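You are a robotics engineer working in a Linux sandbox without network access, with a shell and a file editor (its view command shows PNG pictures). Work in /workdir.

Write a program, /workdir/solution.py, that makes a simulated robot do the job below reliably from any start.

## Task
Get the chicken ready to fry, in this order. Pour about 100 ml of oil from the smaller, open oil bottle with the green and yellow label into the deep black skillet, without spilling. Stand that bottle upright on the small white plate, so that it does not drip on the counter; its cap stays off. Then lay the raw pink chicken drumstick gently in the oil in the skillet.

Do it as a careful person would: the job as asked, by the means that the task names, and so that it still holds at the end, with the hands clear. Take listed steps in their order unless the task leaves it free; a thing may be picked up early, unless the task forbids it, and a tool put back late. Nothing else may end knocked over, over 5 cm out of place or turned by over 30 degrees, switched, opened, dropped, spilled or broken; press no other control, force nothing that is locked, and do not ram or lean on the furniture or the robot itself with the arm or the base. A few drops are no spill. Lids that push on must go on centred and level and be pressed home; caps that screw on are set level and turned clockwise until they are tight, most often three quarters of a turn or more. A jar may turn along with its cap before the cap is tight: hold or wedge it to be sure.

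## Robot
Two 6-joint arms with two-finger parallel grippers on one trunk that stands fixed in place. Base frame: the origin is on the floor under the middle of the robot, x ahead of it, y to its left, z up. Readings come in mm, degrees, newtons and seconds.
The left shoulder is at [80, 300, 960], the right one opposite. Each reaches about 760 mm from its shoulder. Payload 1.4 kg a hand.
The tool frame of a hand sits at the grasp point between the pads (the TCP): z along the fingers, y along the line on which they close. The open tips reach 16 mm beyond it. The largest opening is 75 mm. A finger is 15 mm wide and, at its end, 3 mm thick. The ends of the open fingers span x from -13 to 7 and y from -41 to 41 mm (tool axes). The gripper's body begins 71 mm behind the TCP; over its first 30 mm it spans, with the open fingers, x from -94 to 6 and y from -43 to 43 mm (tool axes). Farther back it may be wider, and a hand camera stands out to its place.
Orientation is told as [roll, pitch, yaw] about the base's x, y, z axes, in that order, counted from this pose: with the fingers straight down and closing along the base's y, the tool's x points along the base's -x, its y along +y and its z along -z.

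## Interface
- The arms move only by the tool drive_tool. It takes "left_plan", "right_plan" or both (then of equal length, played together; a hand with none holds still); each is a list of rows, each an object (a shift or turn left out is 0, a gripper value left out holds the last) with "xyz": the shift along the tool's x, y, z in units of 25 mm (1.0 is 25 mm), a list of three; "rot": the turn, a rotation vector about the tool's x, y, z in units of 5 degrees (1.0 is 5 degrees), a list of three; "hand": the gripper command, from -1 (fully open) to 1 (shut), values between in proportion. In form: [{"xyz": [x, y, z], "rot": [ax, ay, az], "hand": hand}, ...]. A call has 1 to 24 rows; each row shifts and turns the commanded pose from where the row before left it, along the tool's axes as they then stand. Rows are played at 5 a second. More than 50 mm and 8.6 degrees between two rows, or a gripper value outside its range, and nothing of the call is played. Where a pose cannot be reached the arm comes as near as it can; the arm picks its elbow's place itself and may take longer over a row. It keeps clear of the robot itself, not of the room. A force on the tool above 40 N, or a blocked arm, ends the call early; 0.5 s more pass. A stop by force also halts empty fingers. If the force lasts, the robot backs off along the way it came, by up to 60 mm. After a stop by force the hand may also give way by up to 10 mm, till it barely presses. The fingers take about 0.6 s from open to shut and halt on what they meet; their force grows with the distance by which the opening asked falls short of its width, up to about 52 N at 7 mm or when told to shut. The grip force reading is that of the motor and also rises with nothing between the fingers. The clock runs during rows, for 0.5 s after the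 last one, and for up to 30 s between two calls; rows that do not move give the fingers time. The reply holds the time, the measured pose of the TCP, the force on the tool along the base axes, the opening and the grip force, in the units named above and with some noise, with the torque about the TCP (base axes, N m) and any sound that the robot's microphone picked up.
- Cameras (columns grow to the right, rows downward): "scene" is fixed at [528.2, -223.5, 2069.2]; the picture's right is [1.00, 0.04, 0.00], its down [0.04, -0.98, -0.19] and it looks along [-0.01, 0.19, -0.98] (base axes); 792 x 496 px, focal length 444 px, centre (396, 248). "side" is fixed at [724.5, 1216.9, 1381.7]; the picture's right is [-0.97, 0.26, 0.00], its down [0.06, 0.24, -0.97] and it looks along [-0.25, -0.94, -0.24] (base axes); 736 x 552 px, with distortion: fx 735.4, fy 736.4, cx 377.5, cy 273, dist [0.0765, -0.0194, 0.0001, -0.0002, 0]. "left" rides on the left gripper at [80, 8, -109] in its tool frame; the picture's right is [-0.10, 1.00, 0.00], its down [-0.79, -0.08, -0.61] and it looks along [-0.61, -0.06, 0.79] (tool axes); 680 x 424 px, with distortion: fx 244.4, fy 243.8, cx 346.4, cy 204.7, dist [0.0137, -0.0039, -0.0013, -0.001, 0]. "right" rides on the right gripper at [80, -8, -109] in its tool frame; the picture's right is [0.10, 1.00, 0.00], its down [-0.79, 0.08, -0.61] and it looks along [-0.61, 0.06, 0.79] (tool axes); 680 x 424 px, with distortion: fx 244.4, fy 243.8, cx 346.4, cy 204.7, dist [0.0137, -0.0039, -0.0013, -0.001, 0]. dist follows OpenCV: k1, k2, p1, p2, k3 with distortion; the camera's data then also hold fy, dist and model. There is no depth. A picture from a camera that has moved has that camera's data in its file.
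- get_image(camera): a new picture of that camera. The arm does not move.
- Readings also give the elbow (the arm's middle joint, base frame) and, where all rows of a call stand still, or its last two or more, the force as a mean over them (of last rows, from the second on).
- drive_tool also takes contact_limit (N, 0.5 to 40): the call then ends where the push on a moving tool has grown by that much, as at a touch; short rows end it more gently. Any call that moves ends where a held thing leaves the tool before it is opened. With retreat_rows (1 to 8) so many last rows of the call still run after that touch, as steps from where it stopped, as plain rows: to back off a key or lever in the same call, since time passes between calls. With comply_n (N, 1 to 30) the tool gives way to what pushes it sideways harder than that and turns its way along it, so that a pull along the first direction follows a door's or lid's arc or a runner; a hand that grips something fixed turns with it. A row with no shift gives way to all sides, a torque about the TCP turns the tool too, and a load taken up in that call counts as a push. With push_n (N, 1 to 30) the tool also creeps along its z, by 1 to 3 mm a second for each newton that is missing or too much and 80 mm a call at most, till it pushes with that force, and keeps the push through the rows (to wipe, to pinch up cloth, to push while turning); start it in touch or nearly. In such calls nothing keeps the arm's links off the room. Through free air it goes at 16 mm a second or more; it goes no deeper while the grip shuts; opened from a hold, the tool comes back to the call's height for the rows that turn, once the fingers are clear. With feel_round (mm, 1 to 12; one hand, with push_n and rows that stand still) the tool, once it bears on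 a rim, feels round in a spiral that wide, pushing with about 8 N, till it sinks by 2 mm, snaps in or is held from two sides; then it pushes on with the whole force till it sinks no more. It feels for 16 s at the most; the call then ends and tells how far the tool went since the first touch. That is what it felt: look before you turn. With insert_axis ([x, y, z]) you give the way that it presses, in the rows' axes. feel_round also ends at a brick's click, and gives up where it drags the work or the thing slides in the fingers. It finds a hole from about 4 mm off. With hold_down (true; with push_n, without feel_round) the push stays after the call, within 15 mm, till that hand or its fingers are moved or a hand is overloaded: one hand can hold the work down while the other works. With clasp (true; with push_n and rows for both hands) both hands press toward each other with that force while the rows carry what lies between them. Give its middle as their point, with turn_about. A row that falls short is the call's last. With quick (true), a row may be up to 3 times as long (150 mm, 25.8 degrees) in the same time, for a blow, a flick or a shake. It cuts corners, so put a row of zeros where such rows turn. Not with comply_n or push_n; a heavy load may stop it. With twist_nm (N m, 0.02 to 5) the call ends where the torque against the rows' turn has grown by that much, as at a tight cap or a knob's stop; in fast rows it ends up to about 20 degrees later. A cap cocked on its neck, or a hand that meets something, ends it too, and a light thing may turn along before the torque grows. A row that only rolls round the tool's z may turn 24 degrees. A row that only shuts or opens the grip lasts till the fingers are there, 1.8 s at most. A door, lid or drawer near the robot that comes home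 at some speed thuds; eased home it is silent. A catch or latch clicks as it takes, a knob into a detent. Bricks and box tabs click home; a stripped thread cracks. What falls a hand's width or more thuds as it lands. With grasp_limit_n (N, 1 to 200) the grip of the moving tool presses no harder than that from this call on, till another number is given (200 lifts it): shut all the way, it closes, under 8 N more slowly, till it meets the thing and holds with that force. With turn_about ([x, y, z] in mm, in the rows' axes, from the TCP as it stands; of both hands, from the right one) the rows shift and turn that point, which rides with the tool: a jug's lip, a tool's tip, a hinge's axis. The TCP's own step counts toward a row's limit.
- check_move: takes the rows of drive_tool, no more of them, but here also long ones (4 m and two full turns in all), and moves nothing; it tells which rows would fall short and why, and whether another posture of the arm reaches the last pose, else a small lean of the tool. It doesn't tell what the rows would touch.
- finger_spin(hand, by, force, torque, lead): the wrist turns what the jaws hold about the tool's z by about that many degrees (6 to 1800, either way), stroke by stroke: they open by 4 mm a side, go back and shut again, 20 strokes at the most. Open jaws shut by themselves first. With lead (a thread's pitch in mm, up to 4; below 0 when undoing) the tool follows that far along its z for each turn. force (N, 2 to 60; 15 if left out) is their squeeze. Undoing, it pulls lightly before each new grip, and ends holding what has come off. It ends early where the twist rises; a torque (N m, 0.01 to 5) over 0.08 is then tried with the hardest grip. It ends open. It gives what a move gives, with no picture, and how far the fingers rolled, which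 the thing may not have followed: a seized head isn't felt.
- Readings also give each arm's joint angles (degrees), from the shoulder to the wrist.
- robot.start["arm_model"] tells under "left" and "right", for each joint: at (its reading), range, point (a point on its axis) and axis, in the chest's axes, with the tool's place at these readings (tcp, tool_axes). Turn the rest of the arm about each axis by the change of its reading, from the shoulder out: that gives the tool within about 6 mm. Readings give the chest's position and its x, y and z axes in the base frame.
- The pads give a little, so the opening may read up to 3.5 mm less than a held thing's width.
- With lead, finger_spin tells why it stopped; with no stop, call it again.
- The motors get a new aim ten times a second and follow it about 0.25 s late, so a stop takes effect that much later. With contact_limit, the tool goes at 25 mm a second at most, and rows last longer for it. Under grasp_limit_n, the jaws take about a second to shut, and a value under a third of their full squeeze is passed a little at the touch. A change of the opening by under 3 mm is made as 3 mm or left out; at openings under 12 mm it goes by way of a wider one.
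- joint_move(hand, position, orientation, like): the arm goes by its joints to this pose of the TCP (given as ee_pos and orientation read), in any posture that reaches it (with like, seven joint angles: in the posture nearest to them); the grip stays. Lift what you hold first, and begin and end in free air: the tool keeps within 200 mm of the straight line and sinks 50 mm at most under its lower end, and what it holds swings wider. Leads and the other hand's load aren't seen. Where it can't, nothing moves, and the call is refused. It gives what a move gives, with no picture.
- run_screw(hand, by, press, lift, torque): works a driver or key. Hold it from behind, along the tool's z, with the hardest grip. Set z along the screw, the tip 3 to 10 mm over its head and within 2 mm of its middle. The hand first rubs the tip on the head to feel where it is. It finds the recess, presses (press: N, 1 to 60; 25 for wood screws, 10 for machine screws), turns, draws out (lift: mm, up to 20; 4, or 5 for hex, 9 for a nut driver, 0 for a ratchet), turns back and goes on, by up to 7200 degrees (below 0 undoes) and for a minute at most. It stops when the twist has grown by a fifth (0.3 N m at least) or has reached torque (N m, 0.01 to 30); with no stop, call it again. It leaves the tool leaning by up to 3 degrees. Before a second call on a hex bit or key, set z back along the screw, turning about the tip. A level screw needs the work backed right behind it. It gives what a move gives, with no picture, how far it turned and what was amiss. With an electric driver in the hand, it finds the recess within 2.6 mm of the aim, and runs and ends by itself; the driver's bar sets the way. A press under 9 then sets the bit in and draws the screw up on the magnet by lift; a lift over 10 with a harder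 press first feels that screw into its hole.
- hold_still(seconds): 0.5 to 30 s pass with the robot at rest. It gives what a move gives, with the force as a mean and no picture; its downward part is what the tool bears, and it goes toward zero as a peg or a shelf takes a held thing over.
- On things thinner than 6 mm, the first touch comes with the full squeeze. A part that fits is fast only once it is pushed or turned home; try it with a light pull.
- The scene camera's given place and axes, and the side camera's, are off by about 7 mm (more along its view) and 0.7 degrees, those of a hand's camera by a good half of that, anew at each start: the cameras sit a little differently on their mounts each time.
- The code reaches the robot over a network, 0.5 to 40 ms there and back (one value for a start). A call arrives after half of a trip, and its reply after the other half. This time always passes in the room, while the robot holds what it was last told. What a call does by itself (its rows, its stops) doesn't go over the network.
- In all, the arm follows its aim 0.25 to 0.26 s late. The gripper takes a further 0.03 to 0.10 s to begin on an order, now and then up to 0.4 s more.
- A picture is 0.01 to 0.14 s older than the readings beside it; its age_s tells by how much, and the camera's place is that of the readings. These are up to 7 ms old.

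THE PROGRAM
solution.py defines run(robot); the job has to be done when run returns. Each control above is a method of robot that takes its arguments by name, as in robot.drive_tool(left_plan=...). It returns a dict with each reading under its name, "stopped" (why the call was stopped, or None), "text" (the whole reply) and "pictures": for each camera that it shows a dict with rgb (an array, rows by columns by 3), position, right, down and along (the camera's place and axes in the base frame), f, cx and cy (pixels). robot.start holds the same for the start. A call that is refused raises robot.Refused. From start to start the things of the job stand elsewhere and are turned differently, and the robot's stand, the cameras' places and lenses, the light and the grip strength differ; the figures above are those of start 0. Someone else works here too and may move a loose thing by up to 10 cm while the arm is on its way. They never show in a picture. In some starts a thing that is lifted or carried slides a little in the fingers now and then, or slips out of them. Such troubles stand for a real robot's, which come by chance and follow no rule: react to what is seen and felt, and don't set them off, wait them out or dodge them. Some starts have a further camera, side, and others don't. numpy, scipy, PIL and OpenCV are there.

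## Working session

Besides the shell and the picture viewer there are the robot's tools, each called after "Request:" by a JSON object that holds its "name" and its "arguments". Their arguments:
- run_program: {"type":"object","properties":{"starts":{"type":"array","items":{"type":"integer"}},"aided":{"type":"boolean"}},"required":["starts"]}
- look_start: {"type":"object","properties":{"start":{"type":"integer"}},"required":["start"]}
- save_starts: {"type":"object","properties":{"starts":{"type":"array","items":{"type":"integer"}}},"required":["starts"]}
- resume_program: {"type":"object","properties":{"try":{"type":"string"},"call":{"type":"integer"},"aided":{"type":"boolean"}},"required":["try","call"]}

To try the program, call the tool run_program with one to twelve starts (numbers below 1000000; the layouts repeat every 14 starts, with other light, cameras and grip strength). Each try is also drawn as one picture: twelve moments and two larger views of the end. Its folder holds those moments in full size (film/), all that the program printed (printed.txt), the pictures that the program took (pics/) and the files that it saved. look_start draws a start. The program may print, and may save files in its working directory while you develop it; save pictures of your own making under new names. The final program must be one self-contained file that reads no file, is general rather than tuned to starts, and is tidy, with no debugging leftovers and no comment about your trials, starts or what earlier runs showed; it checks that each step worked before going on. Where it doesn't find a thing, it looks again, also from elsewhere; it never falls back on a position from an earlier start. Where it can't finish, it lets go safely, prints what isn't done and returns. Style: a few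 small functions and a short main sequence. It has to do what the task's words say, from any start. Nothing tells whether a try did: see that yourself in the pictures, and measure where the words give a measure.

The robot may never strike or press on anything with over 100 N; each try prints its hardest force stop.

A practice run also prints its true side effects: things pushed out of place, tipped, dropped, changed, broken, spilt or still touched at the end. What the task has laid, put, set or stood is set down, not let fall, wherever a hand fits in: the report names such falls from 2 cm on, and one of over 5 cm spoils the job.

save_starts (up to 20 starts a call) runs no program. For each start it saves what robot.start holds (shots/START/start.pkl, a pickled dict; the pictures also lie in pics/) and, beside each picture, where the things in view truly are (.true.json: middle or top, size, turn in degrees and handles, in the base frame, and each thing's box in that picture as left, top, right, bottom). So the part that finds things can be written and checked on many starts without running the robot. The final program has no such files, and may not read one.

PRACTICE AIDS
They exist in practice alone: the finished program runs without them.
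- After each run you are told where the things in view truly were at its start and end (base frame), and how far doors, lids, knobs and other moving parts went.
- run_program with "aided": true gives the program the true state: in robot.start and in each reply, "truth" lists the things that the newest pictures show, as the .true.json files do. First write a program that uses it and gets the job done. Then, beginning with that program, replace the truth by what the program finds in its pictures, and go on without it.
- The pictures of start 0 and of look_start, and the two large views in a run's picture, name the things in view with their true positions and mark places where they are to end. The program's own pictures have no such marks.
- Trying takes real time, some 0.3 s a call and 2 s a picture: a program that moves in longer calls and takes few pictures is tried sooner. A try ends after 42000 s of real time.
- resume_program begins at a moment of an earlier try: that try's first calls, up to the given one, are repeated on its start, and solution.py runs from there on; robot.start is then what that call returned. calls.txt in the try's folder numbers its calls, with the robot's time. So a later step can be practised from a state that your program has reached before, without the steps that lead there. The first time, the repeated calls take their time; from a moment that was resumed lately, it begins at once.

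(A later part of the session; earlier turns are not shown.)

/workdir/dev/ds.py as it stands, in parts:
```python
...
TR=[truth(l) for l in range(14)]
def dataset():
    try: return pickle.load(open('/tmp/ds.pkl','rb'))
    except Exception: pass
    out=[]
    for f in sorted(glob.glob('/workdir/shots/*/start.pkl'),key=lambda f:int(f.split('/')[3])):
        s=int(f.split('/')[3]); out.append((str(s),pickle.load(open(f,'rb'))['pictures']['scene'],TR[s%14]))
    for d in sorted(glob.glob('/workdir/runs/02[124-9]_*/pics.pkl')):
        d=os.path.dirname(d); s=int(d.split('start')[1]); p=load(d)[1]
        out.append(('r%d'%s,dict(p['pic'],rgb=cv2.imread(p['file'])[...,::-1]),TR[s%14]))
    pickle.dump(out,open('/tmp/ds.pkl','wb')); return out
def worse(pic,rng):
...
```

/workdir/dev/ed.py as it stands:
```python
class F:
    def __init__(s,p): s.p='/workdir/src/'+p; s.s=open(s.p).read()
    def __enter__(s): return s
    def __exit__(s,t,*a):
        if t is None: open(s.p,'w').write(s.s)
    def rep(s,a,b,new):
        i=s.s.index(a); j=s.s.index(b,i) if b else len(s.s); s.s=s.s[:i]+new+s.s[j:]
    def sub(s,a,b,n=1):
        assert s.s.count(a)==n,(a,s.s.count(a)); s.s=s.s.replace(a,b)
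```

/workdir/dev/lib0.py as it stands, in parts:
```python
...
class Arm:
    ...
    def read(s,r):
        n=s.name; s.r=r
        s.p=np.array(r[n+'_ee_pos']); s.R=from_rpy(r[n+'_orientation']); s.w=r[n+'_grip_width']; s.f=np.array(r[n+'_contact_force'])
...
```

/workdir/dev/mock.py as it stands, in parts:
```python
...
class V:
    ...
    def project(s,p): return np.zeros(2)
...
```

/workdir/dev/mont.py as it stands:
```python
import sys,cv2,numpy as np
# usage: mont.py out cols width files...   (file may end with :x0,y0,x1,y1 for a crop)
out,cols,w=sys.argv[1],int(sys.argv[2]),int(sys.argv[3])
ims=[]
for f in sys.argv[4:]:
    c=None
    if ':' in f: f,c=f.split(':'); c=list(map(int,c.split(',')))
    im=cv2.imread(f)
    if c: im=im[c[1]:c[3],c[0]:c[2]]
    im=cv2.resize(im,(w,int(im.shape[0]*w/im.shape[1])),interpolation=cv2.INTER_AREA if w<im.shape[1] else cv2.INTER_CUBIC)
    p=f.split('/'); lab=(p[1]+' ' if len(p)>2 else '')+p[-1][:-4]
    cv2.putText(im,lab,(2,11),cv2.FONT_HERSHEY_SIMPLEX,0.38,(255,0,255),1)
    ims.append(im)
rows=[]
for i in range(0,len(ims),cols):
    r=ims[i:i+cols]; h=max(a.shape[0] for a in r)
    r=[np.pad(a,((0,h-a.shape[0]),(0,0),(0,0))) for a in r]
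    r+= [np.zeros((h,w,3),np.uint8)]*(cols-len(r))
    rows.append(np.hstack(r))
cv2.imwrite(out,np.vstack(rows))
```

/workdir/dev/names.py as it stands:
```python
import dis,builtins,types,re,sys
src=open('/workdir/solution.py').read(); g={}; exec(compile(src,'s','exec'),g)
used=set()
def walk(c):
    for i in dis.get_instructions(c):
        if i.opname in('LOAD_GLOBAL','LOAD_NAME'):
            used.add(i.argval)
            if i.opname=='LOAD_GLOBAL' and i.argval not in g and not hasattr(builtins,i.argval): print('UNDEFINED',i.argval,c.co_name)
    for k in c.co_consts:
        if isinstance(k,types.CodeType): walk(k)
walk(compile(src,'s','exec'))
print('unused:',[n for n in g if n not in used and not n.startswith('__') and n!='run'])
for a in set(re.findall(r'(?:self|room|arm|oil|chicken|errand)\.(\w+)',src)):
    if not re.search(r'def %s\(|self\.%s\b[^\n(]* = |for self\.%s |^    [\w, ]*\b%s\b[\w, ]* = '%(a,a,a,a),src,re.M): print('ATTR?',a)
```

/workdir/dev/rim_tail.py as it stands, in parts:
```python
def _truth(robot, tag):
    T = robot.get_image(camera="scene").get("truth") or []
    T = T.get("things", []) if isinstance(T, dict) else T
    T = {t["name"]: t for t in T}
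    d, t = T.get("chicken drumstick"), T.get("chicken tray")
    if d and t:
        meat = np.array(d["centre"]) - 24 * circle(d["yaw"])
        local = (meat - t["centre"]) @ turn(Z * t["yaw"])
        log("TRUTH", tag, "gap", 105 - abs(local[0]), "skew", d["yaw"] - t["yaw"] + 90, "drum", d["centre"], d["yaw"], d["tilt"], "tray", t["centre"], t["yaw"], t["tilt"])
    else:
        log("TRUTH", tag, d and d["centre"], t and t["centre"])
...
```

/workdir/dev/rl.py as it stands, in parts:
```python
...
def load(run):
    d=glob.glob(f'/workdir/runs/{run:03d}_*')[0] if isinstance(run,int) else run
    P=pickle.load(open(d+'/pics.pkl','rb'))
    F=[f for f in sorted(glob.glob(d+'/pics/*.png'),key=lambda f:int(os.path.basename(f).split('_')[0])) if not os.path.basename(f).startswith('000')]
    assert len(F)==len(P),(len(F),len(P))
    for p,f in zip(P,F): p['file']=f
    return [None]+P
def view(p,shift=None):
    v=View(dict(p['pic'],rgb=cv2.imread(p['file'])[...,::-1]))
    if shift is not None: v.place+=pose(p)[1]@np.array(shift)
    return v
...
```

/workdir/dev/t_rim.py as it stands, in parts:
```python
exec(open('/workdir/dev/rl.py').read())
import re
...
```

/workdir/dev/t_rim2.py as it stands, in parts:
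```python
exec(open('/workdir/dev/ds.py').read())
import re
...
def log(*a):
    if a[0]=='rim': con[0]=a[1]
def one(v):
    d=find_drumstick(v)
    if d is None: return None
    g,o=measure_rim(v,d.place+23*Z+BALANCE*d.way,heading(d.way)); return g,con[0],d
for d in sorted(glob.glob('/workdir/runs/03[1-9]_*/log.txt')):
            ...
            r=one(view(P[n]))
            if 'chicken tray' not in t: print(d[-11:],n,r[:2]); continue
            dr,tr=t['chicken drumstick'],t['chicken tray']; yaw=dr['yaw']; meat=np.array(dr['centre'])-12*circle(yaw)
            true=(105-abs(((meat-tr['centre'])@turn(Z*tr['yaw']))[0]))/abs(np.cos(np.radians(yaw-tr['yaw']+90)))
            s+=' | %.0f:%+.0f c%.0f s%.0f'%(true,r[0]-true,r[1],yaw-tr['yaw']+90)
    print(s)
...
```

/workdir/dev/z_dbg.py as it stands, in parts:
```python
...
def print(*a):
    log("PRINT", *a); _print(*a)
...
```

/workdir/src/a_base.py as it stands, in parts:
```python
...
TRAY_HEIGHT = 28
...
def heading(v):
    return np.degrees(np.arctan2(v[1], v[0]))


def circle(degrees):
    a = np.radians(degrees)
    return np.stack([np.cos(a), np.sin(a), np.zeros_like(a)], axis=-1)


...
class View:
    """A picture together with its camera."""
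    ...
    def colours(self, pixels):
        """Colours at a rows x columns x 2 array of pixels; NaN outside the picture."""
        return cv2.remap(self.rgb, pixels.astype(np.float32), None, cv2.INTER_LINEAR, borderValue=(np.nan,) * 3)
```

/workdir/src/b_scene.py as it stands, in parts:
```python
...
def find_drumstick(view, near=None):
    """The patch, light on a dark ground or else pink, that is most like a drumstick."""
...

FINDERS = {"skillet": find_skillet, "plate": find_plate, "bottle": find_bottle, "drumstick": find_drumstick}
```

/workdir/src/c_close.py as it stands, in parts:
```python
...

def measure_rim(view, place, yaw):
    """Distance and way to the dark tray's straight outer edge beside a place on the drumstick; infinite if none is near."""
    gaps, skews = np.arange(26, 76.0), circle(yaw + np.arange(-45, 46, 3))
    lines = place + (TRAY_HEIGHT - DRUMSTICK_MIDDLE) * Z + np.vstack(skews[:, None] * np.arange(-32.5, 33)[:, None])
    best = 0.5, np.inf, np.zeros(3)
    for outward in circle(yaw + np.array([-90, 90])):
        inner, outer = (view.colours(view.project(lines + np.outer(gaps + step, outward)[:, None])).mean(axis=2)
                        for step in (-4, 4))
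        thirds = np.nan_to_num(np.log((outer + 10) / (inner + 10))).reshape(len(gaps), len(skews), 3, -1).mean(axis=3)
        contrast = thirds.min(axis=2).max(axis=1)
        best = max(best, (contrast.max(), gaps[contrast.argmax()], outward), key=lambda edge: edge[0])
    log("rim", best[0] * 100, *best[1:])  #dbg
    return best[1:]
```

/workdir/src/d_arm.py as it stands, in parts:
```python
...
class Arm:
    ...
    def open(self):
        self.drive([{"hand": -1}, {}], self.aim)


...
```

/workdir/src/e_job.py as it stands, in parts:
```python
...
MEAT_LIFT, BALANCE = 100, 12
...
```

View /workdir/runs/033_start5/film.png

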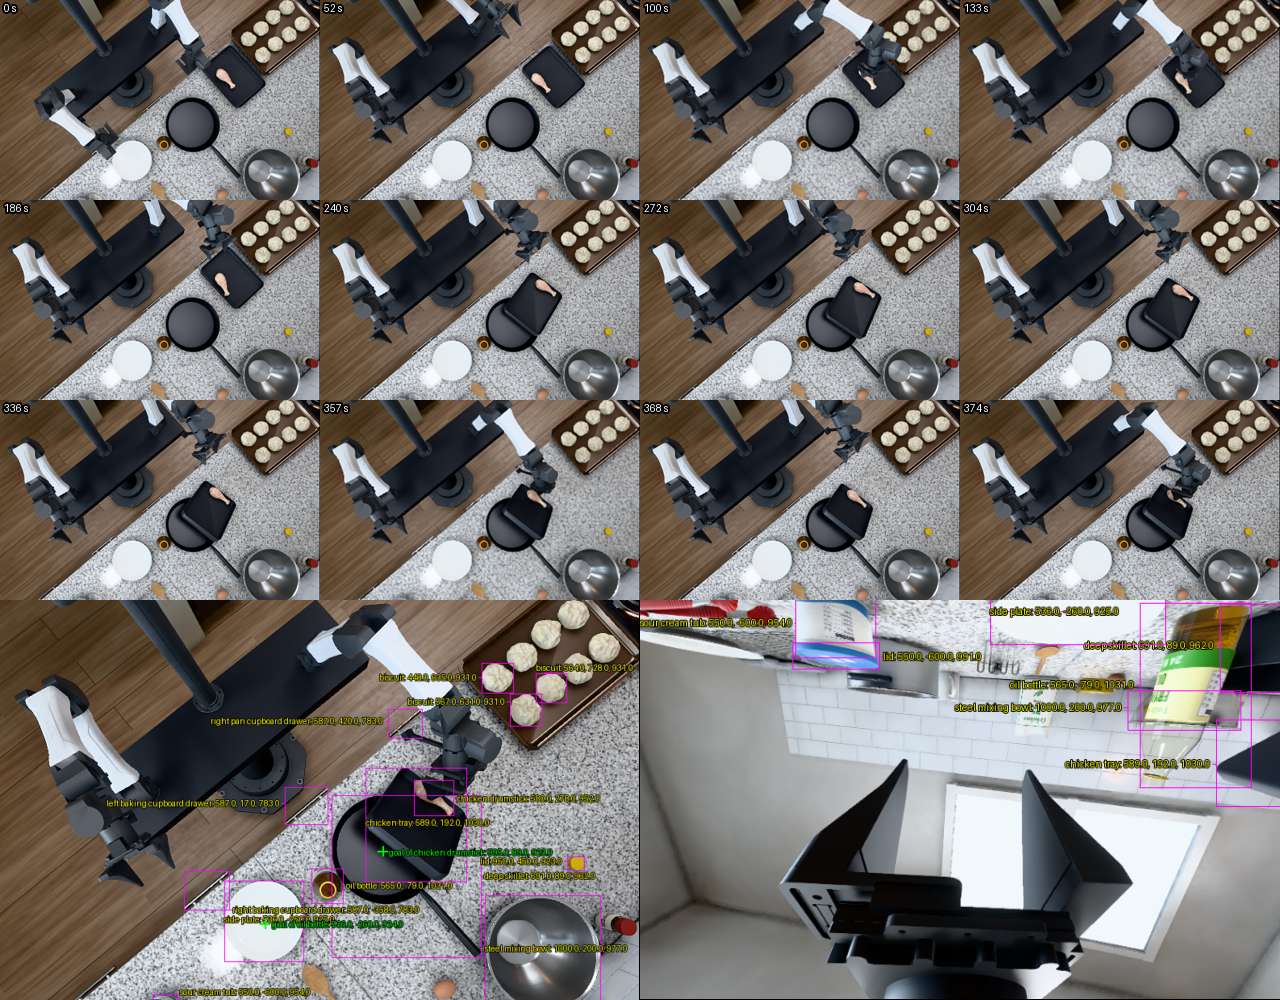

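```bash
cd /workdir; grep -E " p(3[89]|4[0-6]) " runs/033_start5/log.txt | cut -c1-120; grep -E " p(3[1-9]) " runs/033_start2/log.txt | cut -c1-120; cat > /tmp/v.py <<'E'
exec(open('/workdir/dev/rl.py').read())
fs=[]
for r,ns in (('033_start5',(39,42,44,46)),('033_start2',(32,35,37,39)),('033_start12',(48,56,74,98))):
    P=load('/workdir/runs/'+r)
    for n in ns:
        p=P[n]; f=p['file'].replace('/workdir/','')
        if p['camera']=='scene':
            t={x['name']:x for x in (lambda t:t.get('things',[]) if isinstance(t,dict) else t)(p['truth'] or [])}
            print(r,n,[(k,t[k]['centre'],t[k]['yaw']) for k in t if 'chicken' in k]); u=view(p).project(np.array(t['chicken drumstick']['centre'])).astype(int)
            f+=':%d,%d,%d,%d'%(max(u[0]-80,0),max(u[1]-50,0),u[0]+80,u[1]+50)
        fs.append(f)
os.system('python3 dev/mont.py /tmp/m.png 4 420 '+' '.join(fs))
E
python3 /tmp/v.py
```

```text
 182.1 p38 drumstick off centre [-71.5 273.9 0.0]
 182.1 p39 meat grip left (50 -12 0)
 185.6 p40 watch skillet [0.0 0.0 0.0]
 185.6 p40 watch drumstick [-0.2 0.0 0.0]
 187.3 p41 watch skillet [0.0 0.0 0.0]
 187.3 p41 watch drumstick [-0.3 -0.1 0.0]
 187.3 p42 meat met (55 67 69 69 69 69)
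 187.3 p42 sight [-9.0 -7.0 -11.7] -18.0
 190.4 p43 meat met (51 51 53 55 61 65)
 190.4 p43 sight [9.8 -7.9 -5.6] -18.0
 190.4 p43 shift [1.5 -20.2 0.0]
 190.4 p44 rim 178.0 57.0 [-0.3 -1.0 0.0]
 201.1 p44 holding 51.0 [535.9 340.5 928.4]
 204.9 p44 laying ease 23.6
 210.5 p45 watch skillet None
 210.5 p45 over [550.2 90.0 928.4]
 212.1 p46 holding 44.4 [551.1 90.2 1030.9]
 217.9 p46 holding 38.1 [562.3 77.7 993.3]
 227.8 p46 REPLY stopped in row 16 (left hand): the held thing left the tool; the commanded pose is now the measured one
 227.8 p46 PRINT lay: stopped in row 16 (left hand): the held thing left the tool; the commanded pose is now the measure
 229.3 p46 holding 0.0 [543.4 326.8 1012.5]
 152.4 p31 drumstick off centre [-156.8 189.3 0.0]
 152.4 p32 meat grip left (45 -24 0)
 156.8 p33 watch skillet [0.0 0.0 0.0]
 156.8 p33 watch drumstick [0.3 -0.1 0.0]
 158.5 p34 watch skillet [0.0 0.0 0.0]
 158.5 p34 watch drumstick [0.5 -0.4 0.0]
 158.5 p35 meat met (57 59 61 61 61 71)
 158.5 p35 sight [-10.9 1.9 -9.8] -1.8
 161.7 p36 meat met (63 65 65 65 65 67)
 161.7 p36 sight [3.7 -3.1 0.6] -1.8
 161.7 p36 shift [16.8 4.6 0.0]
 161.7 p37 rim 50.0 inf [0.0 0.0 0.0]
 170.2 p37 holding 45.6 [514.4 251.1 935.6]
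 173.9 p37 laying ease 15.0
 178.2 p38 watch skillet [0.0 2.5 0.0]
 178.2 p38 over [606.4 50.8 935.6]
 179.8 p39 holding 45.6 [603.5 52.3 1032.7]
 187.0 p39 down [1.2 -0.8 2.8] [0.0 0.0 -4.0]
033_start5 39 [('chicken drumstick', [544.0, 353.0, 938.0], -20.0), ('chicken tray', [547.0, 418.0, 929.0], 91.0)]
033_start2 32 [('chicken drumstick', [534.0, 250.0, 938.0], -4.0), ('chicken tray', [549.0, 328.0, 929.0], 90.0)]
```

View /tmp/m.png

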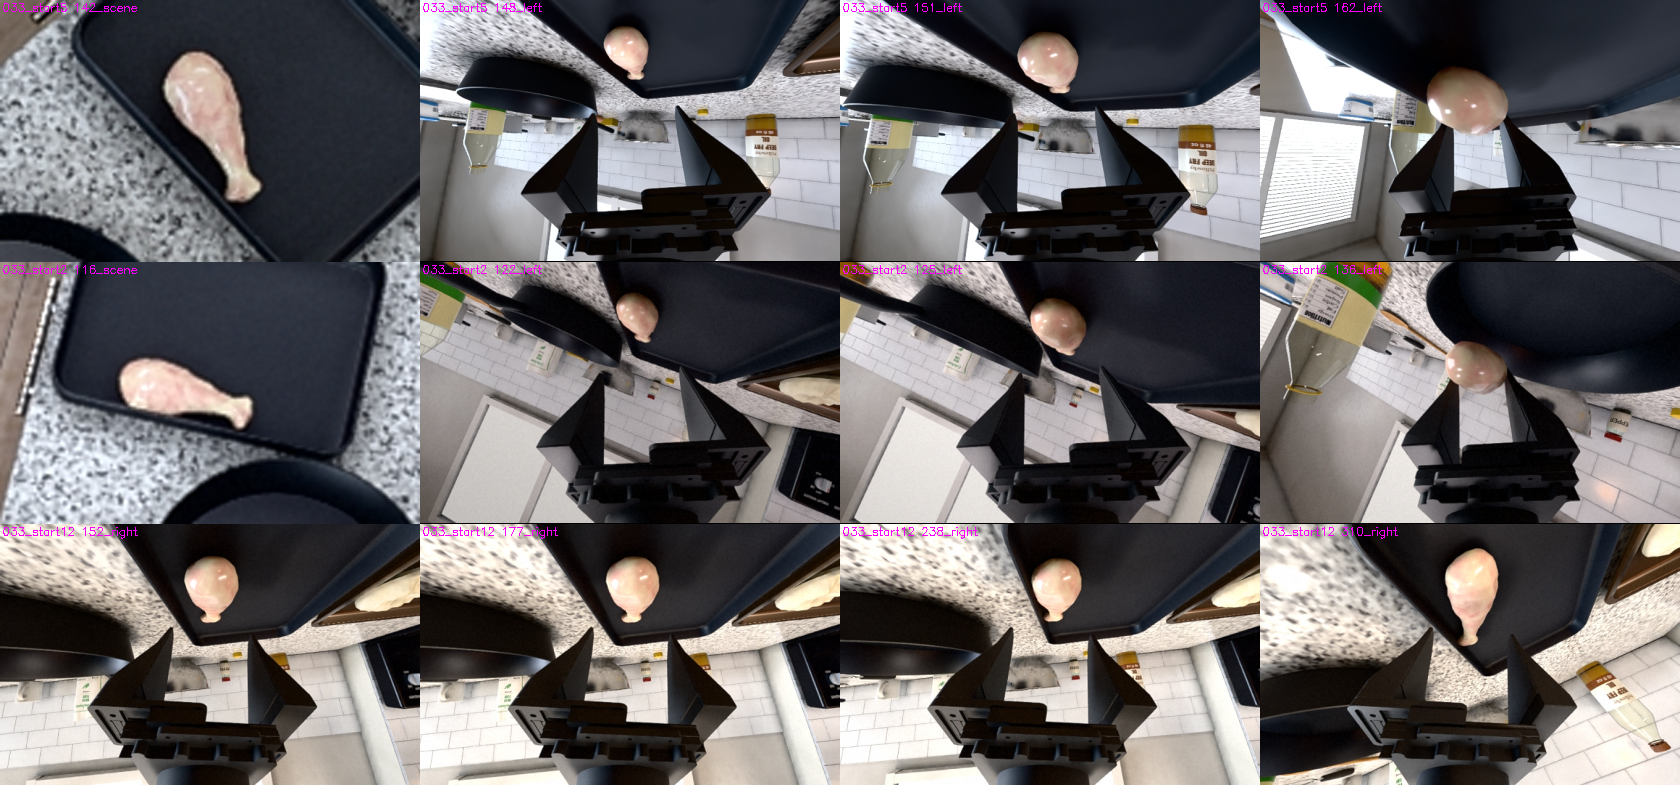

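```bash
cd /workdir; cat > /tmp/e.py <<'E'
exec(open('/workdir/dev/ed.py').read())
with F('c_close.py') as f:
    f.s=f.s[:f.s.index('def measure_rim')].rstrip('\n')+'\n\n\n'
with F('b_scene.py') as f:
    f.sub('FINDERS = {','''def find_rim(view, place, way):
    """Distance and direction from a place on the drumstick to the dark tray's outer edge beside it, if that is near.

    The edge is a line that is lighter outside along all its length. From outside the tray it is the wall's foot.
    """
    gaps, skews = np.arange(24, 76.0), np.arange(-45, 46, 3)
    lines = place + np.vstack(circle(heading(way) + skews)[:, None] * np.arange(-32.5, 33)[:, None])
    best = 0.3, np.inf, np.zeros(3)
    for outward in np.cross(Z, way), np.cross(way, Z):
        height = TRAY_HEIGHT * ((view.place - place) @ outward < 0)
        inner, outer = (view.colours(view.project(lines + height * Z + np.outer(gaps + step, outward)[:, None])).mean(axis=2)
                        for step in (-3, 3))
        thirds = np.nan_to_num(np.log((outer + 10) / (inner + 10))).reshape(len(gaps), len(skews), 3, -1).mean(axis=3)
        contrast = thirds.min(axis=2)
        gap, skew = np.unravel_index(contrast.argmax(), contrast.shape)
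        best = max(best, (contrast.max(), gaps[gap] - abs(skews[skew]) / 4, outward), key=lambda edge: edge[0])
    log("rim", best[0] * 100, *best[1:])  #dbg
    return best[1:]


FINDERS = {''')
E
python3 /tmp/e.py; python3 - <<'E'
s=open('/workdir/dev/ds.py').read()
i=s.index("    for d in sorted(glob.glob('/workdir/runs/02[124-9]"); j=s.index("    pickle.dump(out")
s=s[:i]+'''    for d in sorted(glob.glob('/workdir/runs/030_*')):
        s=int(d.split('start')[1]); f=d+'/pics/000_scene.'
        out.append(('r%d'%s,dict(json.load(open(f+'json')),rgb=cv2.imread(f+'png')[...,::-1]),TR[s%14]))
'''+s[j:]
open('/workdir/dev/ds.py','w').write(s)
s=open('/workdir/dev/t_rim2.py').read()
s=s.replace("measure_rim(v,d.place+23*Z+BALANCE*d.way,heading(d.way))","find_rim(v,d.place+BALANCE*d.way,d.way)")
s=s.replace("            s+=' | %.0f:%+.0f c%.0f s%.0f'","            true-=abs(yaw-tr['yaw']+90)/4\n            if tr['tilt']<2: s+='|%.0f:%+.0f c%.0f s%.0f'")
s=s.replace("if 'chicken tray' not in t: print(d[-11:],n,r[:2]); continue","if 'chicken tray' not in t or r is None: continue")
open('/workdir/dev/t_rim2.py','w').write(s)
E
rm -f /tmp/ds.pkl; time python3 dev/t_rim2.py
```

```text
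31_start311|32:-3 c102 s3|55:-5 c103 s-12
/032_start0|62:-4 c142 s0|53:-4 c149 s9|60:-3 c165 s4|50:-3 c161 s21
032_start11|61:-5 c120 s0|44:-1 c116 s20|68:-3 c111 s-5|70:-3 c116 s-5|49:-5 c118 s14
032_start12|61:-2 c112 s0|41:-2 c115 s24|57:-2 c119 s9|55:-1 c113 s9|47:-1 c135 s22
032_start13|62:-5 c143 s0|45:-4 c152 s27|48:-4 c130 s26|48:-3 c129 s27
/032_start2|62:-3 c111 s0|49:-2 c114 s21|58:-3 c115 s16|58:-3 c119 s15|54:-3 c120 s24
/032_start9|62:-2 c122 s0|42:-0 c173 s31|47:-1 c162 s26|45:-2 c175 s31|57:-1 c115 s11
/033_start1|62:-2 c112 s0|33:-2 c106 s-4|58:-3 c123 s-24|73:-12 c105 s-27|75:-13 c91 s-25|78:-12 c53 s-26|53:-1 c108 s-14
033_start11|61:-5 c120 s0|33:-1 c80 s7|58:-4 c124 s-15|57:-3 c120 s-14|31:-4 c161 s-15|59:-6 c110 s-34
033_start12|61:-1 c112 s0|32:-2 c102 s6|43:-2 c106 s-1|45:-3 c108 s-3|48:-2 c112 s-8|49:-2 c108 s-8|49:-1 c111 s-8|59:-2 c109 s-12|26:+0 c105 s-10|28:-1 c106 s-11|28:-2 c109 s-11|47:-2 c86 s-29|52:-2 c91 s-32
033_start13|62:-5 c143 s0|35:-4 c143 s13|56:-3 c133 s-8|53:-4 c131 s-5|33:-3 c145 s6|50:-4 c137 s-20
/033_start2|62:-3 c111 s0|35:-2 c115 s14|59:-3 c121 s-13|55:-2 c120 s-14|27:-2 c107 s-4
/033_start5|62:-4 c128 s0|30:-1 c117 s1|47:-2 c117 s-15|44:-3 c114 s-13|27:-2 c123 s-5|42:-1 c133 s-21
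gap     med 58.25 low 27.25(67) 39.50(221) 41.25(81) 54.00(95) high 60.25(53) 61.25(208) 61.25(207) 99.00(25)
contrast med 135.31 low 30.00(25) 39.43(53) 63.43(95) 74.89(221) high 179.51(249) 193.90(22) 201.04(201) 223.44(207)
gap     med 58.12 low 27.25(67) 39.50(221) 41.25(81) 54.00(95) high 60.50(207) 60.50(53) 61.25(208) 99.00(25)
contrast med 124.99 low 30.00(25) 31.27(53) 60.70(95) 64.90(222) high 171.48(33) 174.67(8) 189.18(22) 210.69(207)
real	1m2.115s
user	0m56.447s
sys	0m6.902s
```

```bash
cd /workdir; cat > /tmp/v.py <<'E'
exec(open('/workdir/dev/ds.py').read())
ims=[];G=[]
for n,pic,T in dataset():
    v=View(pic); d=find_drumstick(v)
    if d is None: continue
    g,o=find_rim(v,d.place+12*d.way,d.way); G.append(g)
    if n in ('67','221','81','95','25','53','222','11'):
        u=v.project(d.place).astype(int); im=np.pad(pic['rgb'][...,::-1],((90,90),(90,90),(0,0)))[u[1]+10:u[1]+170,u[0]+10:u[0]+170]
        im=cv2.resize(im,(400,400),interpolation=cv2.INTER_CUBIC); cv2.putText(im,'%s %.0f'%(n,g),(5,20),0,.7,(255,0,255),2); ims.append(im)
print(np.unique(np.round(G),return_counts=True))
ims+=[ims[0]*0]*(-len(ims)%4); cv2.imwrite('/tmp/m.png',np.vstack([np.hstack(ims[i:i+4]) for i in range(0,len(ims),4)]))
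E
python3 /tmp/v.py
```

```text
(array([27., 40., 41., 54., 55., 56., 57., 58., 59., 60., 61., inf]), array([ 1,  1,  1,  1,  1,  3, 22, 60, 25,  8,  2,  1]))
```

View /tmp/m.png

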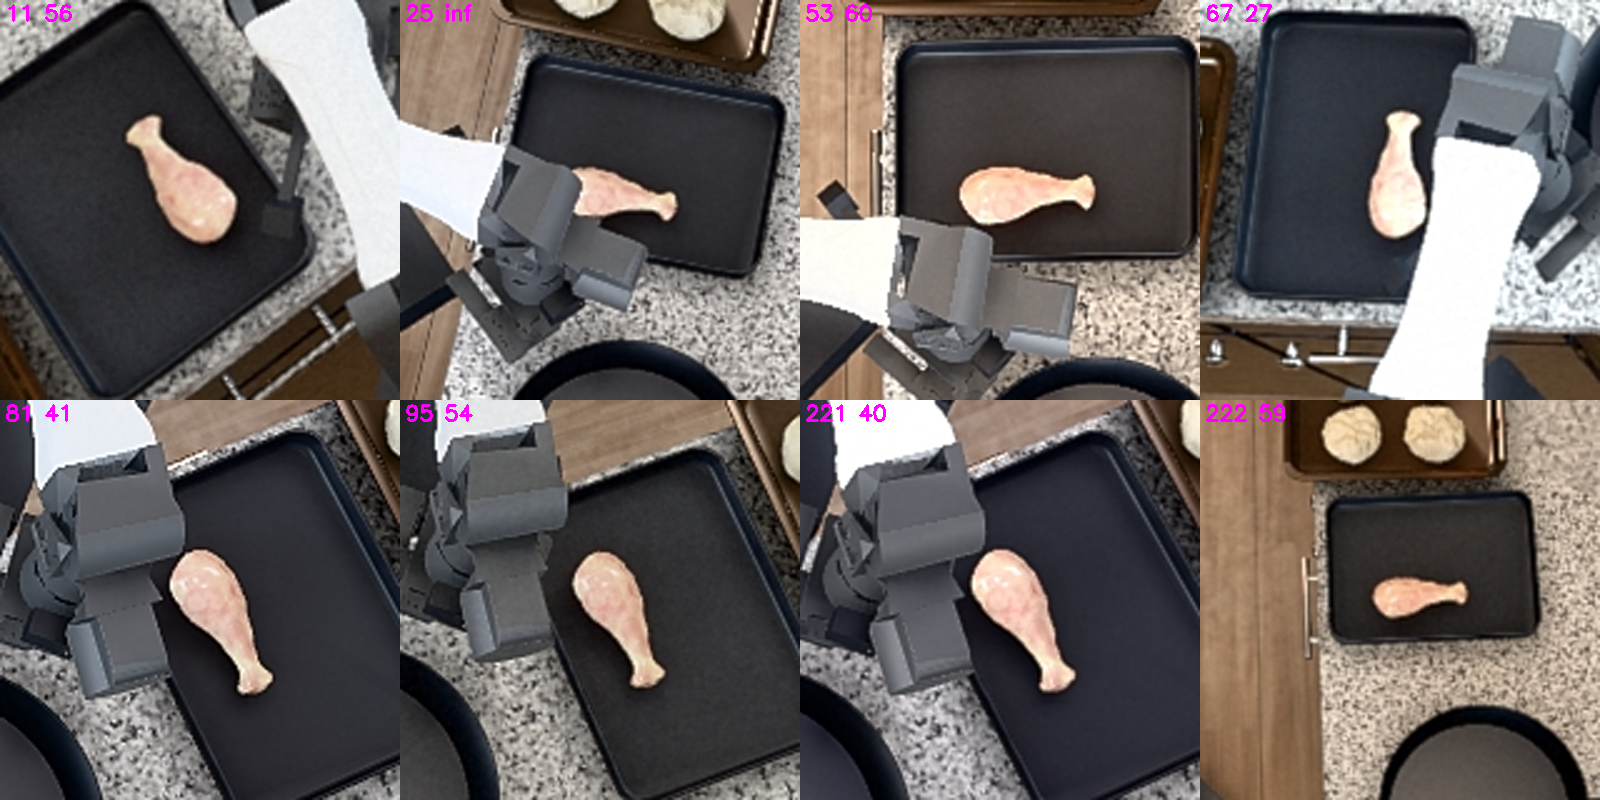

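```bash
cd /workdir; ls; ls dev dev/src 2>/dev/null | head -100; cat dev/build.sh; wc -l dev/src/*.py src/*.py 2>/dev/null
```

```text
__pycache__
dev
pics
runs
shots
solution.py
src
start0
dev:
a.png
b.png
build.sh
cache.py
cal_fingers.py
chicken_tail.py
crop.py
ds.py
ed.py
geo.py
grip_tail.py
kin.py
lay.pkl
lib0.py
look_tail.py
mc_meat.py
mock.py
mont.py
names.py
o1.txt
o2.txt
pl.sh
rim_tail.py
rl.py
sc0.png
sc12.png
sc16.png
sc4.png
sc8.png
sides.png
solution_029_030.py
spill_tail.py
src_bak1
src_bak2
src_bak3
src_bak4
src_bak5
summ.py
t1.py
t10.py
t11.py
t13.py
t2.py
t3.py
t4.py
t5.py
t6.py
t7.py
t8.py
t9.py
t_met.py
t_pan.py
t_rim.py
t_rim2.py
t_rim3.py
test_plan.py
test_scene.py
z_dbg.py
#!/bin/bash
# build.sh [final]
cd /workdir
if [ "$1" = final ]; then cat src/*.py | grep -v '#dbg' > solution.py; else cat src/*.py dev/z_dbg.py > solution.py; fi
python3 -m py_compile solution.py && wc -l solution.py
python3 dev/names.py
  102 src/a_base.py
  144 src/b_scene.py
  158 src/c_close.py
  256 src/d_arm.py
  488 src/e_job.py
 1148 total
```

```bash
cd /workdir; cat src/a_base.py src/b_scene.py
```

```text
"""Pour 100 ml of oil into the skillet, stand the bottle on the plate, lay the drumstick in the oil.

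Lengths are in mm and angles in degrees. A pose is a pair (position, 3 x 3 axes).
"""
import collections
import itertools

import cv2
import numpy as np
from scipy import ndimage, optimize
from scipy.spatial.transform import Rotation

X, Y, Z = np.eye(3)
FINGERS_DOWN = np.diag([-1.0, 1.0, -1.0])
SHOULDER, REACH = np.array([80, 300, 960.0]), 790

OIL_ML, NEAR_ENOUGH_ML = 100, 7
COUNTER_Z = 915
SKILLET_RADIUS, SKILLET_FLOOR_RADIUS, SKILLET_HEIGHT = 135, 114, 67
PLATE_RADIUS, PLATE_HEIGHT, PLATE_FLOOR = 100, 20, 8
DRUMSTICK_LENGTH, DRUMSTICK_MIDDLE = 128, 23
DRUMSTICK_WIDTHS = (32, 49, 52, 46, 35, 23, 21, 26)
MEAT_RADII = np.array([34, 26.5, 19])
TRAY_HEIGHT = 28
BOTTLE_RADIUS, BOTTLE_SHOULDER, BOTTLE_HEIGHT = 35, 155, 233
LABEL_FOOT, GREEN_TOP, LABEL_TOP, RING_HEIGHT, RING_RADIUS = 45, 66, 130, 214, 16
BOTTLE_BORE = (2, 6, 150, 160, 177, 205, 233), (29, 33.2, 33.2, 32, 26, 13.2, 13)
GAUGE_GAIN, TILT_ERRORS = 1.08, np.arange(-8, 8, 0.1)
FINGER_EDGES = np.array([[(-15.8, 39.6, 15.3), (-46.6, 41, -20.6)], [(-0.4, 43.1, 26.6), (1.1, 46.6, 3)],
                         [(1.6, 46, -2.4), (1.5, 57.5, -31.8)]])


class Unfinished(Exception):
    """The job cannot be carried on."""


    """A step went amiss and has to be begun anew."""


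# ---------------------------------------------------------------- geometry

def unit(v):
    return v / np.maximum(np.linalg.norm(v, axis=-1, keepdims=True), 1e-12)


def turn(rotation_vector):
    return cv2.Rodrigues(np.radians(rotation_vector))[0]


def turn_vector(axes):
    return Rotation.from_matrix(axes).as_rotvec(degrees=True)


def heading(v):
    return np.degrees(np.arctan2(v[1], v[0]))


def circle(degrees):
    a = np.radians(degrees)
    return np.stack([np.cos(a), np.sin(a), np.zeros_like(a)], axis=-1)


def apart(a, b):
    """Distance on the level."""
    return np.linalg.norm((a - b)[..., :2], axis=-1)


def hand_axes(yaw, dip):
    """Tool axes with the fingers heading at yaw, pointing down by dip and closing on the level."""
    return turn(Z * yaw) @ turn(Y * (dip - 90)) @ FINGERS_DOWN


class View:
    """A picture together with its camera."""

    def __init__(self, picture):
        self.rgb = picture["rgb"].astype(np.float32)
        self.place = np.array(picture["position"], float)
        self.axes = np.array([picture["right"], picture["down"], picture["along"]], float).T
        self.focal = np.array([picture["f"], picture.get("fy", picture["f"])])
        self.centre = np.array([picture["cx"], picture["cy"]]) - 0.5
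        self.dist = np.array(picture.get("dist", np.zeros(5)), float)

    def project(self, points):
        v = (points - self.place) @ self.axes
        x, y = np.moveaxis(np.clip(v[..., :2] / np.maximum(v[..., 2:], 1), -2, 2), -1, 0)
        k1, k2, p1, p2, k3 = self.dist
        r = np.minimum(x * x + y * y, 3)
        gain = 1 + r * (k1 + r * (k2 + r * k3))
        bent = [x * gain + 2 * p1 * x * y + p2 * (r + 2 * x * x), y * gain + 2 * p2 * x * y + p1 * (r + 2 * y * y)]
        return np.stack(bent, axis=-1) * self.focal + self.centre

    def rays(self, pixels):
        flat = cv2.undistortPoints(((pixels - self.centre) / self.focal)[:, None], np.eye(3), self.dist)[:, 0]
        return unit(np.c_[flat, np.ones(len(flat))] @ self.axes.T)

    def colours(self, pixels):
        """Colours at a rows x columns x 2 array of pixels; NaN outside the picture."""
        return cv2.remap(self.rgb, pixels.astype(np.float32), None, cv2.INTER_LINEAR, borderValue=(np.nan,) * 3)


# ---------------------------------------------------------------- finding things from above

Thing = collections.namedtuple("Thing", "place way", defaults=[None])


class Plan:
    """A picture redrawn as a map of the plane at some height over the counter, with the counter's colour as 1."""

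    def __init__(self, view, height, near, cell=2.5):
        middle, half = ((450, 0), (550, 950)) if near is None else (near, (280, 280))
        xs, ys = (np.arange(m - h, m + h, cell) for m, h in zip(middle, half))
        self.cell, self.near = cell, near
        self.points = np.stack(np.broadcast_arrays(xs[:, None], ys, COUNTER_Z), axis=-1)
        self.rgb = np.nan_to_num(view.colours(view.project(self.points + Z * height))) / counter_colour(view)
        self.grey = self.rgb.mean(axis=2)

    def ring_mean(self, values, inner, outer, component=None):
        """Mean of the values over a ring round each cell, weighted by a component of the outward direction if asked."""
        steps = np.arange(-(outer // self.cell), outer // self.cell + 1) * self.cell
        offsets = np.meshgrid(steps, steps, indexing="ij")
        radius = np.hypot(*offsets)
        ring = (radius >= inner) & (radius <= outer)
        kernel = ring / ring.sum() * (1 if component is None else offsets[component] / np.maximum(radius, 1))
        return cv2.filter2D(values.astype(np.float32), -1, kernel, borderType=cv2.BORDER_CONSTANT)

    def outline(self, values, radius, slope):
        """How much of the circle round each cell is an edge where the values rise outward, from -1 to 1."""
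        rise = np.gradient(cv2.GaussianBlur(values, (0, 0), 0.8), self.cell)
        size = np.hypot(*rise) + slope
        return sum(self.ring_mean(rise[i] / size, radius - self.cell, radius + self.cell, i) for i in (0, 1))

    def possible(self, points):
        """Whether these points are within reach, and near the earlier sighting if there is one."""
        return (apart(np.abs(points), SHOULDER) < REACH) & (self.near is None or apart(points, self.near) < 135)

    def peak(self, score, least):
        """The best place, if it is good enough; less will do near an earlier sighting, as an arm may hide a part."""
        score = score * self.possible(self.points)
        best = np.unravel_index(np.argmax(score), score.shape)
        return Thing(self.points[best]) if score[best] >= least * (1 if self.near is None else 0.7) else None


def roughness(grey, size):
    mean = cv2.blur(grey, (size, size))
    return np.sqrt(np.maximum(cv2.blur(grey * grey, (size, size)) - mean * mean, 0))


def counter_colour(view):
    """Mean colour of the speckled counter, which takes out the camera's gain and colour cast."""
    speckle = cv2.erode(roughness(view.rgb.mean(axis=2), 5), np.ones((15, 15), np.uint8))
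    return np.median(cv2.blur(view.rgb, (9, 9))[speckle >= np.percentile(speckle, 90)], axis=0)


def find_skillet(view, near=None):
    """Middle of the black disc of the skillet's size."""
    plan = Plan(view, SKILLET_HEIGHT, near)
    wall = plan.ring_mean(plan.grey < 0.4, SKILLET_RADIUS - 15, SKILLET_RADIUS - 3)
    shade = cv2.GaussianBlur(np.minimum(plan.grey, 0.6), (0, 0), 2)
    skillet = plan.peak(wall * plan.outline(shade, SKILLET_RADIUS, 0.005), 0.42)
    return skillet and Thing(skillet.place, find_handle(view, skillet.place))


def find_handle(view, skillet):
    """Direction of the skillet's handle: a dark bar with a lighter ground on both sides."""
    ways = circle(np.arange(0, 360, 1.0))
    bars = skillet + Z * 76 + ways[:, None] * np.arange(170, 310, 5)[:, None]
    middle, one_side, other_side = (view.colours(view.project(bars + np.cross(Z, ways)[:, None] * shift)).mean(axis=2)
                                    for shift in (0, -22, 22))
    contrast = np.log((np.minimum(one_side, other_side) + 10) / (middle + 10))
    return ways[np.argmax(ndimage.uniform_filter1d(np.nan_to_num(contrast).mean(axis=1), 4, mode="wrap"))]


def find_plate(view, near=None):
    """Middle of the smooth white disc of the small plate's size; unlike a patch of glare, it ends sharply."""
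    plan = Plan(view, PLATE_HEIGHT, near)
    cream = cv2.blur(plan.grey - plan.rgb[..., 2], (5, 5))
    china = (plan.grey > 0.9) & (roughness(plan.grey, 5) < 0.04) & (cream < 0.05 * plan.grey)
    inside, outside = (plan.ring_mean(china, PLATE_RADIUS + out, PLATE_RADIUS + out + 12) for out in (-22, 2))
    rim, *beside = (plan.outline(-np.maximum(plan.grey, 0.7), PLATE_RADIUS + out, 0.005) for out in (-1, -14, 12))
    return plan.peak(np.sqrt(np.maximum(inside - outside, 0)) * (rim - np.max(beside, axis=0, initial=0)), 0.28)


def find_bottle(view, near=None, lifted=0):
    """The point of the counter under the open bottle's yellow neck ring."""
    plan = Plan(view, RING_HEIGHT + lifted, near, cell=1.5)
    light = plan.rgb[..., :2].min(axis=2)
    yellow = np.clip(light - plan.rgb[..., 2], 0, 1)
    ridge = sum(sign * plan.outline(yellow + light / 2, RING_RADIUS - 2.5 * sign, 0.02) for sign in (1, -1)) / 2
    return plan.peak(ridge * plan.ring_mean(yellow > 0.2, RING_RADIUS - 1.5, RING_RADIUS + 1.5), 0.33)


def drumstick_fit(points, cell):
    """How badly a patch fits the drumstick's outline; the middle of its meat and the way to its bone."""
    middle = points.mean(axis=0)
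    way = np.linalg.svd(points - middle, full_matrices=False)[2][0]
    way = way if (((points - middle) @ way) ** 3).sum() > 0 else -way
    along = (points - middle) @ way
    widths = np.histogram(along, len(DRUMSTICK_WIDTHS))[0] * cell ** 2 * len(DRUMSTICK_WIDTHS) / np.ptp(along)
    scale = widths.sum() / sum(DRUMSTICK_WIDTHS)
    misfit = (np.abs(np.log((widths / scale + 1) / DRUMSTICK_WIDTHS)).mean() * 2
              + abs(np.log(np.ptp(along) / DRUMSTICK_LENGTH)) + abs(np.log(scale)) / 2)
    return misfit, Thing(middle - 15 * way, way)


def find_drumstick(view, near=None):
    """The patch, light on a dark ground or else pink, that is most like a drumstick."""
    plan = Plan(view, DRUMSTICK_MIDDLE, near, cell=2 if near is None else 1)
    red, green, blue = np.moveaxis(cv2.GaussianBlur(plan.rgb, (0, 0), 1.5 / plan.cell), 2, 0)
    light = [(red > level) & (red > 0.85 * blue) for level in (0.4, 0.7)]
    pink = [(red > 0.35) & (red > ratio * green) & (red > ratio * blue) for ratio in (1.06, 1.12)]
    fits = [(0.35, None)]
    for mask in light + pink:
        labels, _ = ndimage.label(ndimage.binary_opening(mask, iterations=round(3 / plan.cell)))
        for label, box in enumerate(ndimage.find_objects(labels), 1):
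            if 80 < max(labels[box].shape) * plan.cell < 170 and plan.possible(plan.points[box].mean(axis=(0, 1))):
                patch = ndimage.binary_fill_holes(labels[box] == label)
                if green[box][patch].mean() < 1.45 * blue[box][patch].mean():
                    fits.append(drumstick_fit(plan.points[box][patch], plan.cell))
    return min(fits, key=lambda fit: fit[0])[1]


def find_rim(view, place, way):
    """Distance and direction from a place on the drumstick to the dark tray's outer edge beside it, if that is near.

    The edge is a line that is lighter outside along all its length. From outside the tray it is the wall's foot.
    """
    gaps, skews = np.arange(24, 76.0), np.arange(-45, 46, 3)
    lines = place + np.vstack(circle(heading(way) + skews)[:, None] * np.arange(-32.5, 33)[:, None])
    best = 0.3, np.inf, np.zeros(3)
    for outward in np.cross(Z, way), np.cross(way, Z):
        height = TRAY_HEIGHT * ((view.place - place) @ outward < 0)
        inner, outer = (view.colours(view.project(lines + height * Z + np.outer(gaps + step, outward)[:, None])).mean(axis=2)
                        for step in (-3, 3))
        thirds = np.nan_to_num(np.log((outer + 10) / (inner + 10))).reshape(len(gaps), len(skews), 3, -1).mean(axis=3)
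        contrast = thirds.min(axis=2)
        gap, skew = np.unravel_index(contrast.argmax(), contrast.shape)
        best = max(best, (contrast.max(), gaps[gap] - abs(skews[skew]) / 4, outward), key=lambda edge: edge[0])
    log("rim", best[0] * 100, *best[1:])  #dbg
    return best[1:]


FINDERS = {"skillet": find_skillet, "plate": find_plate, "bottle": find_bottle, "drumstick": find_drumstick}
```

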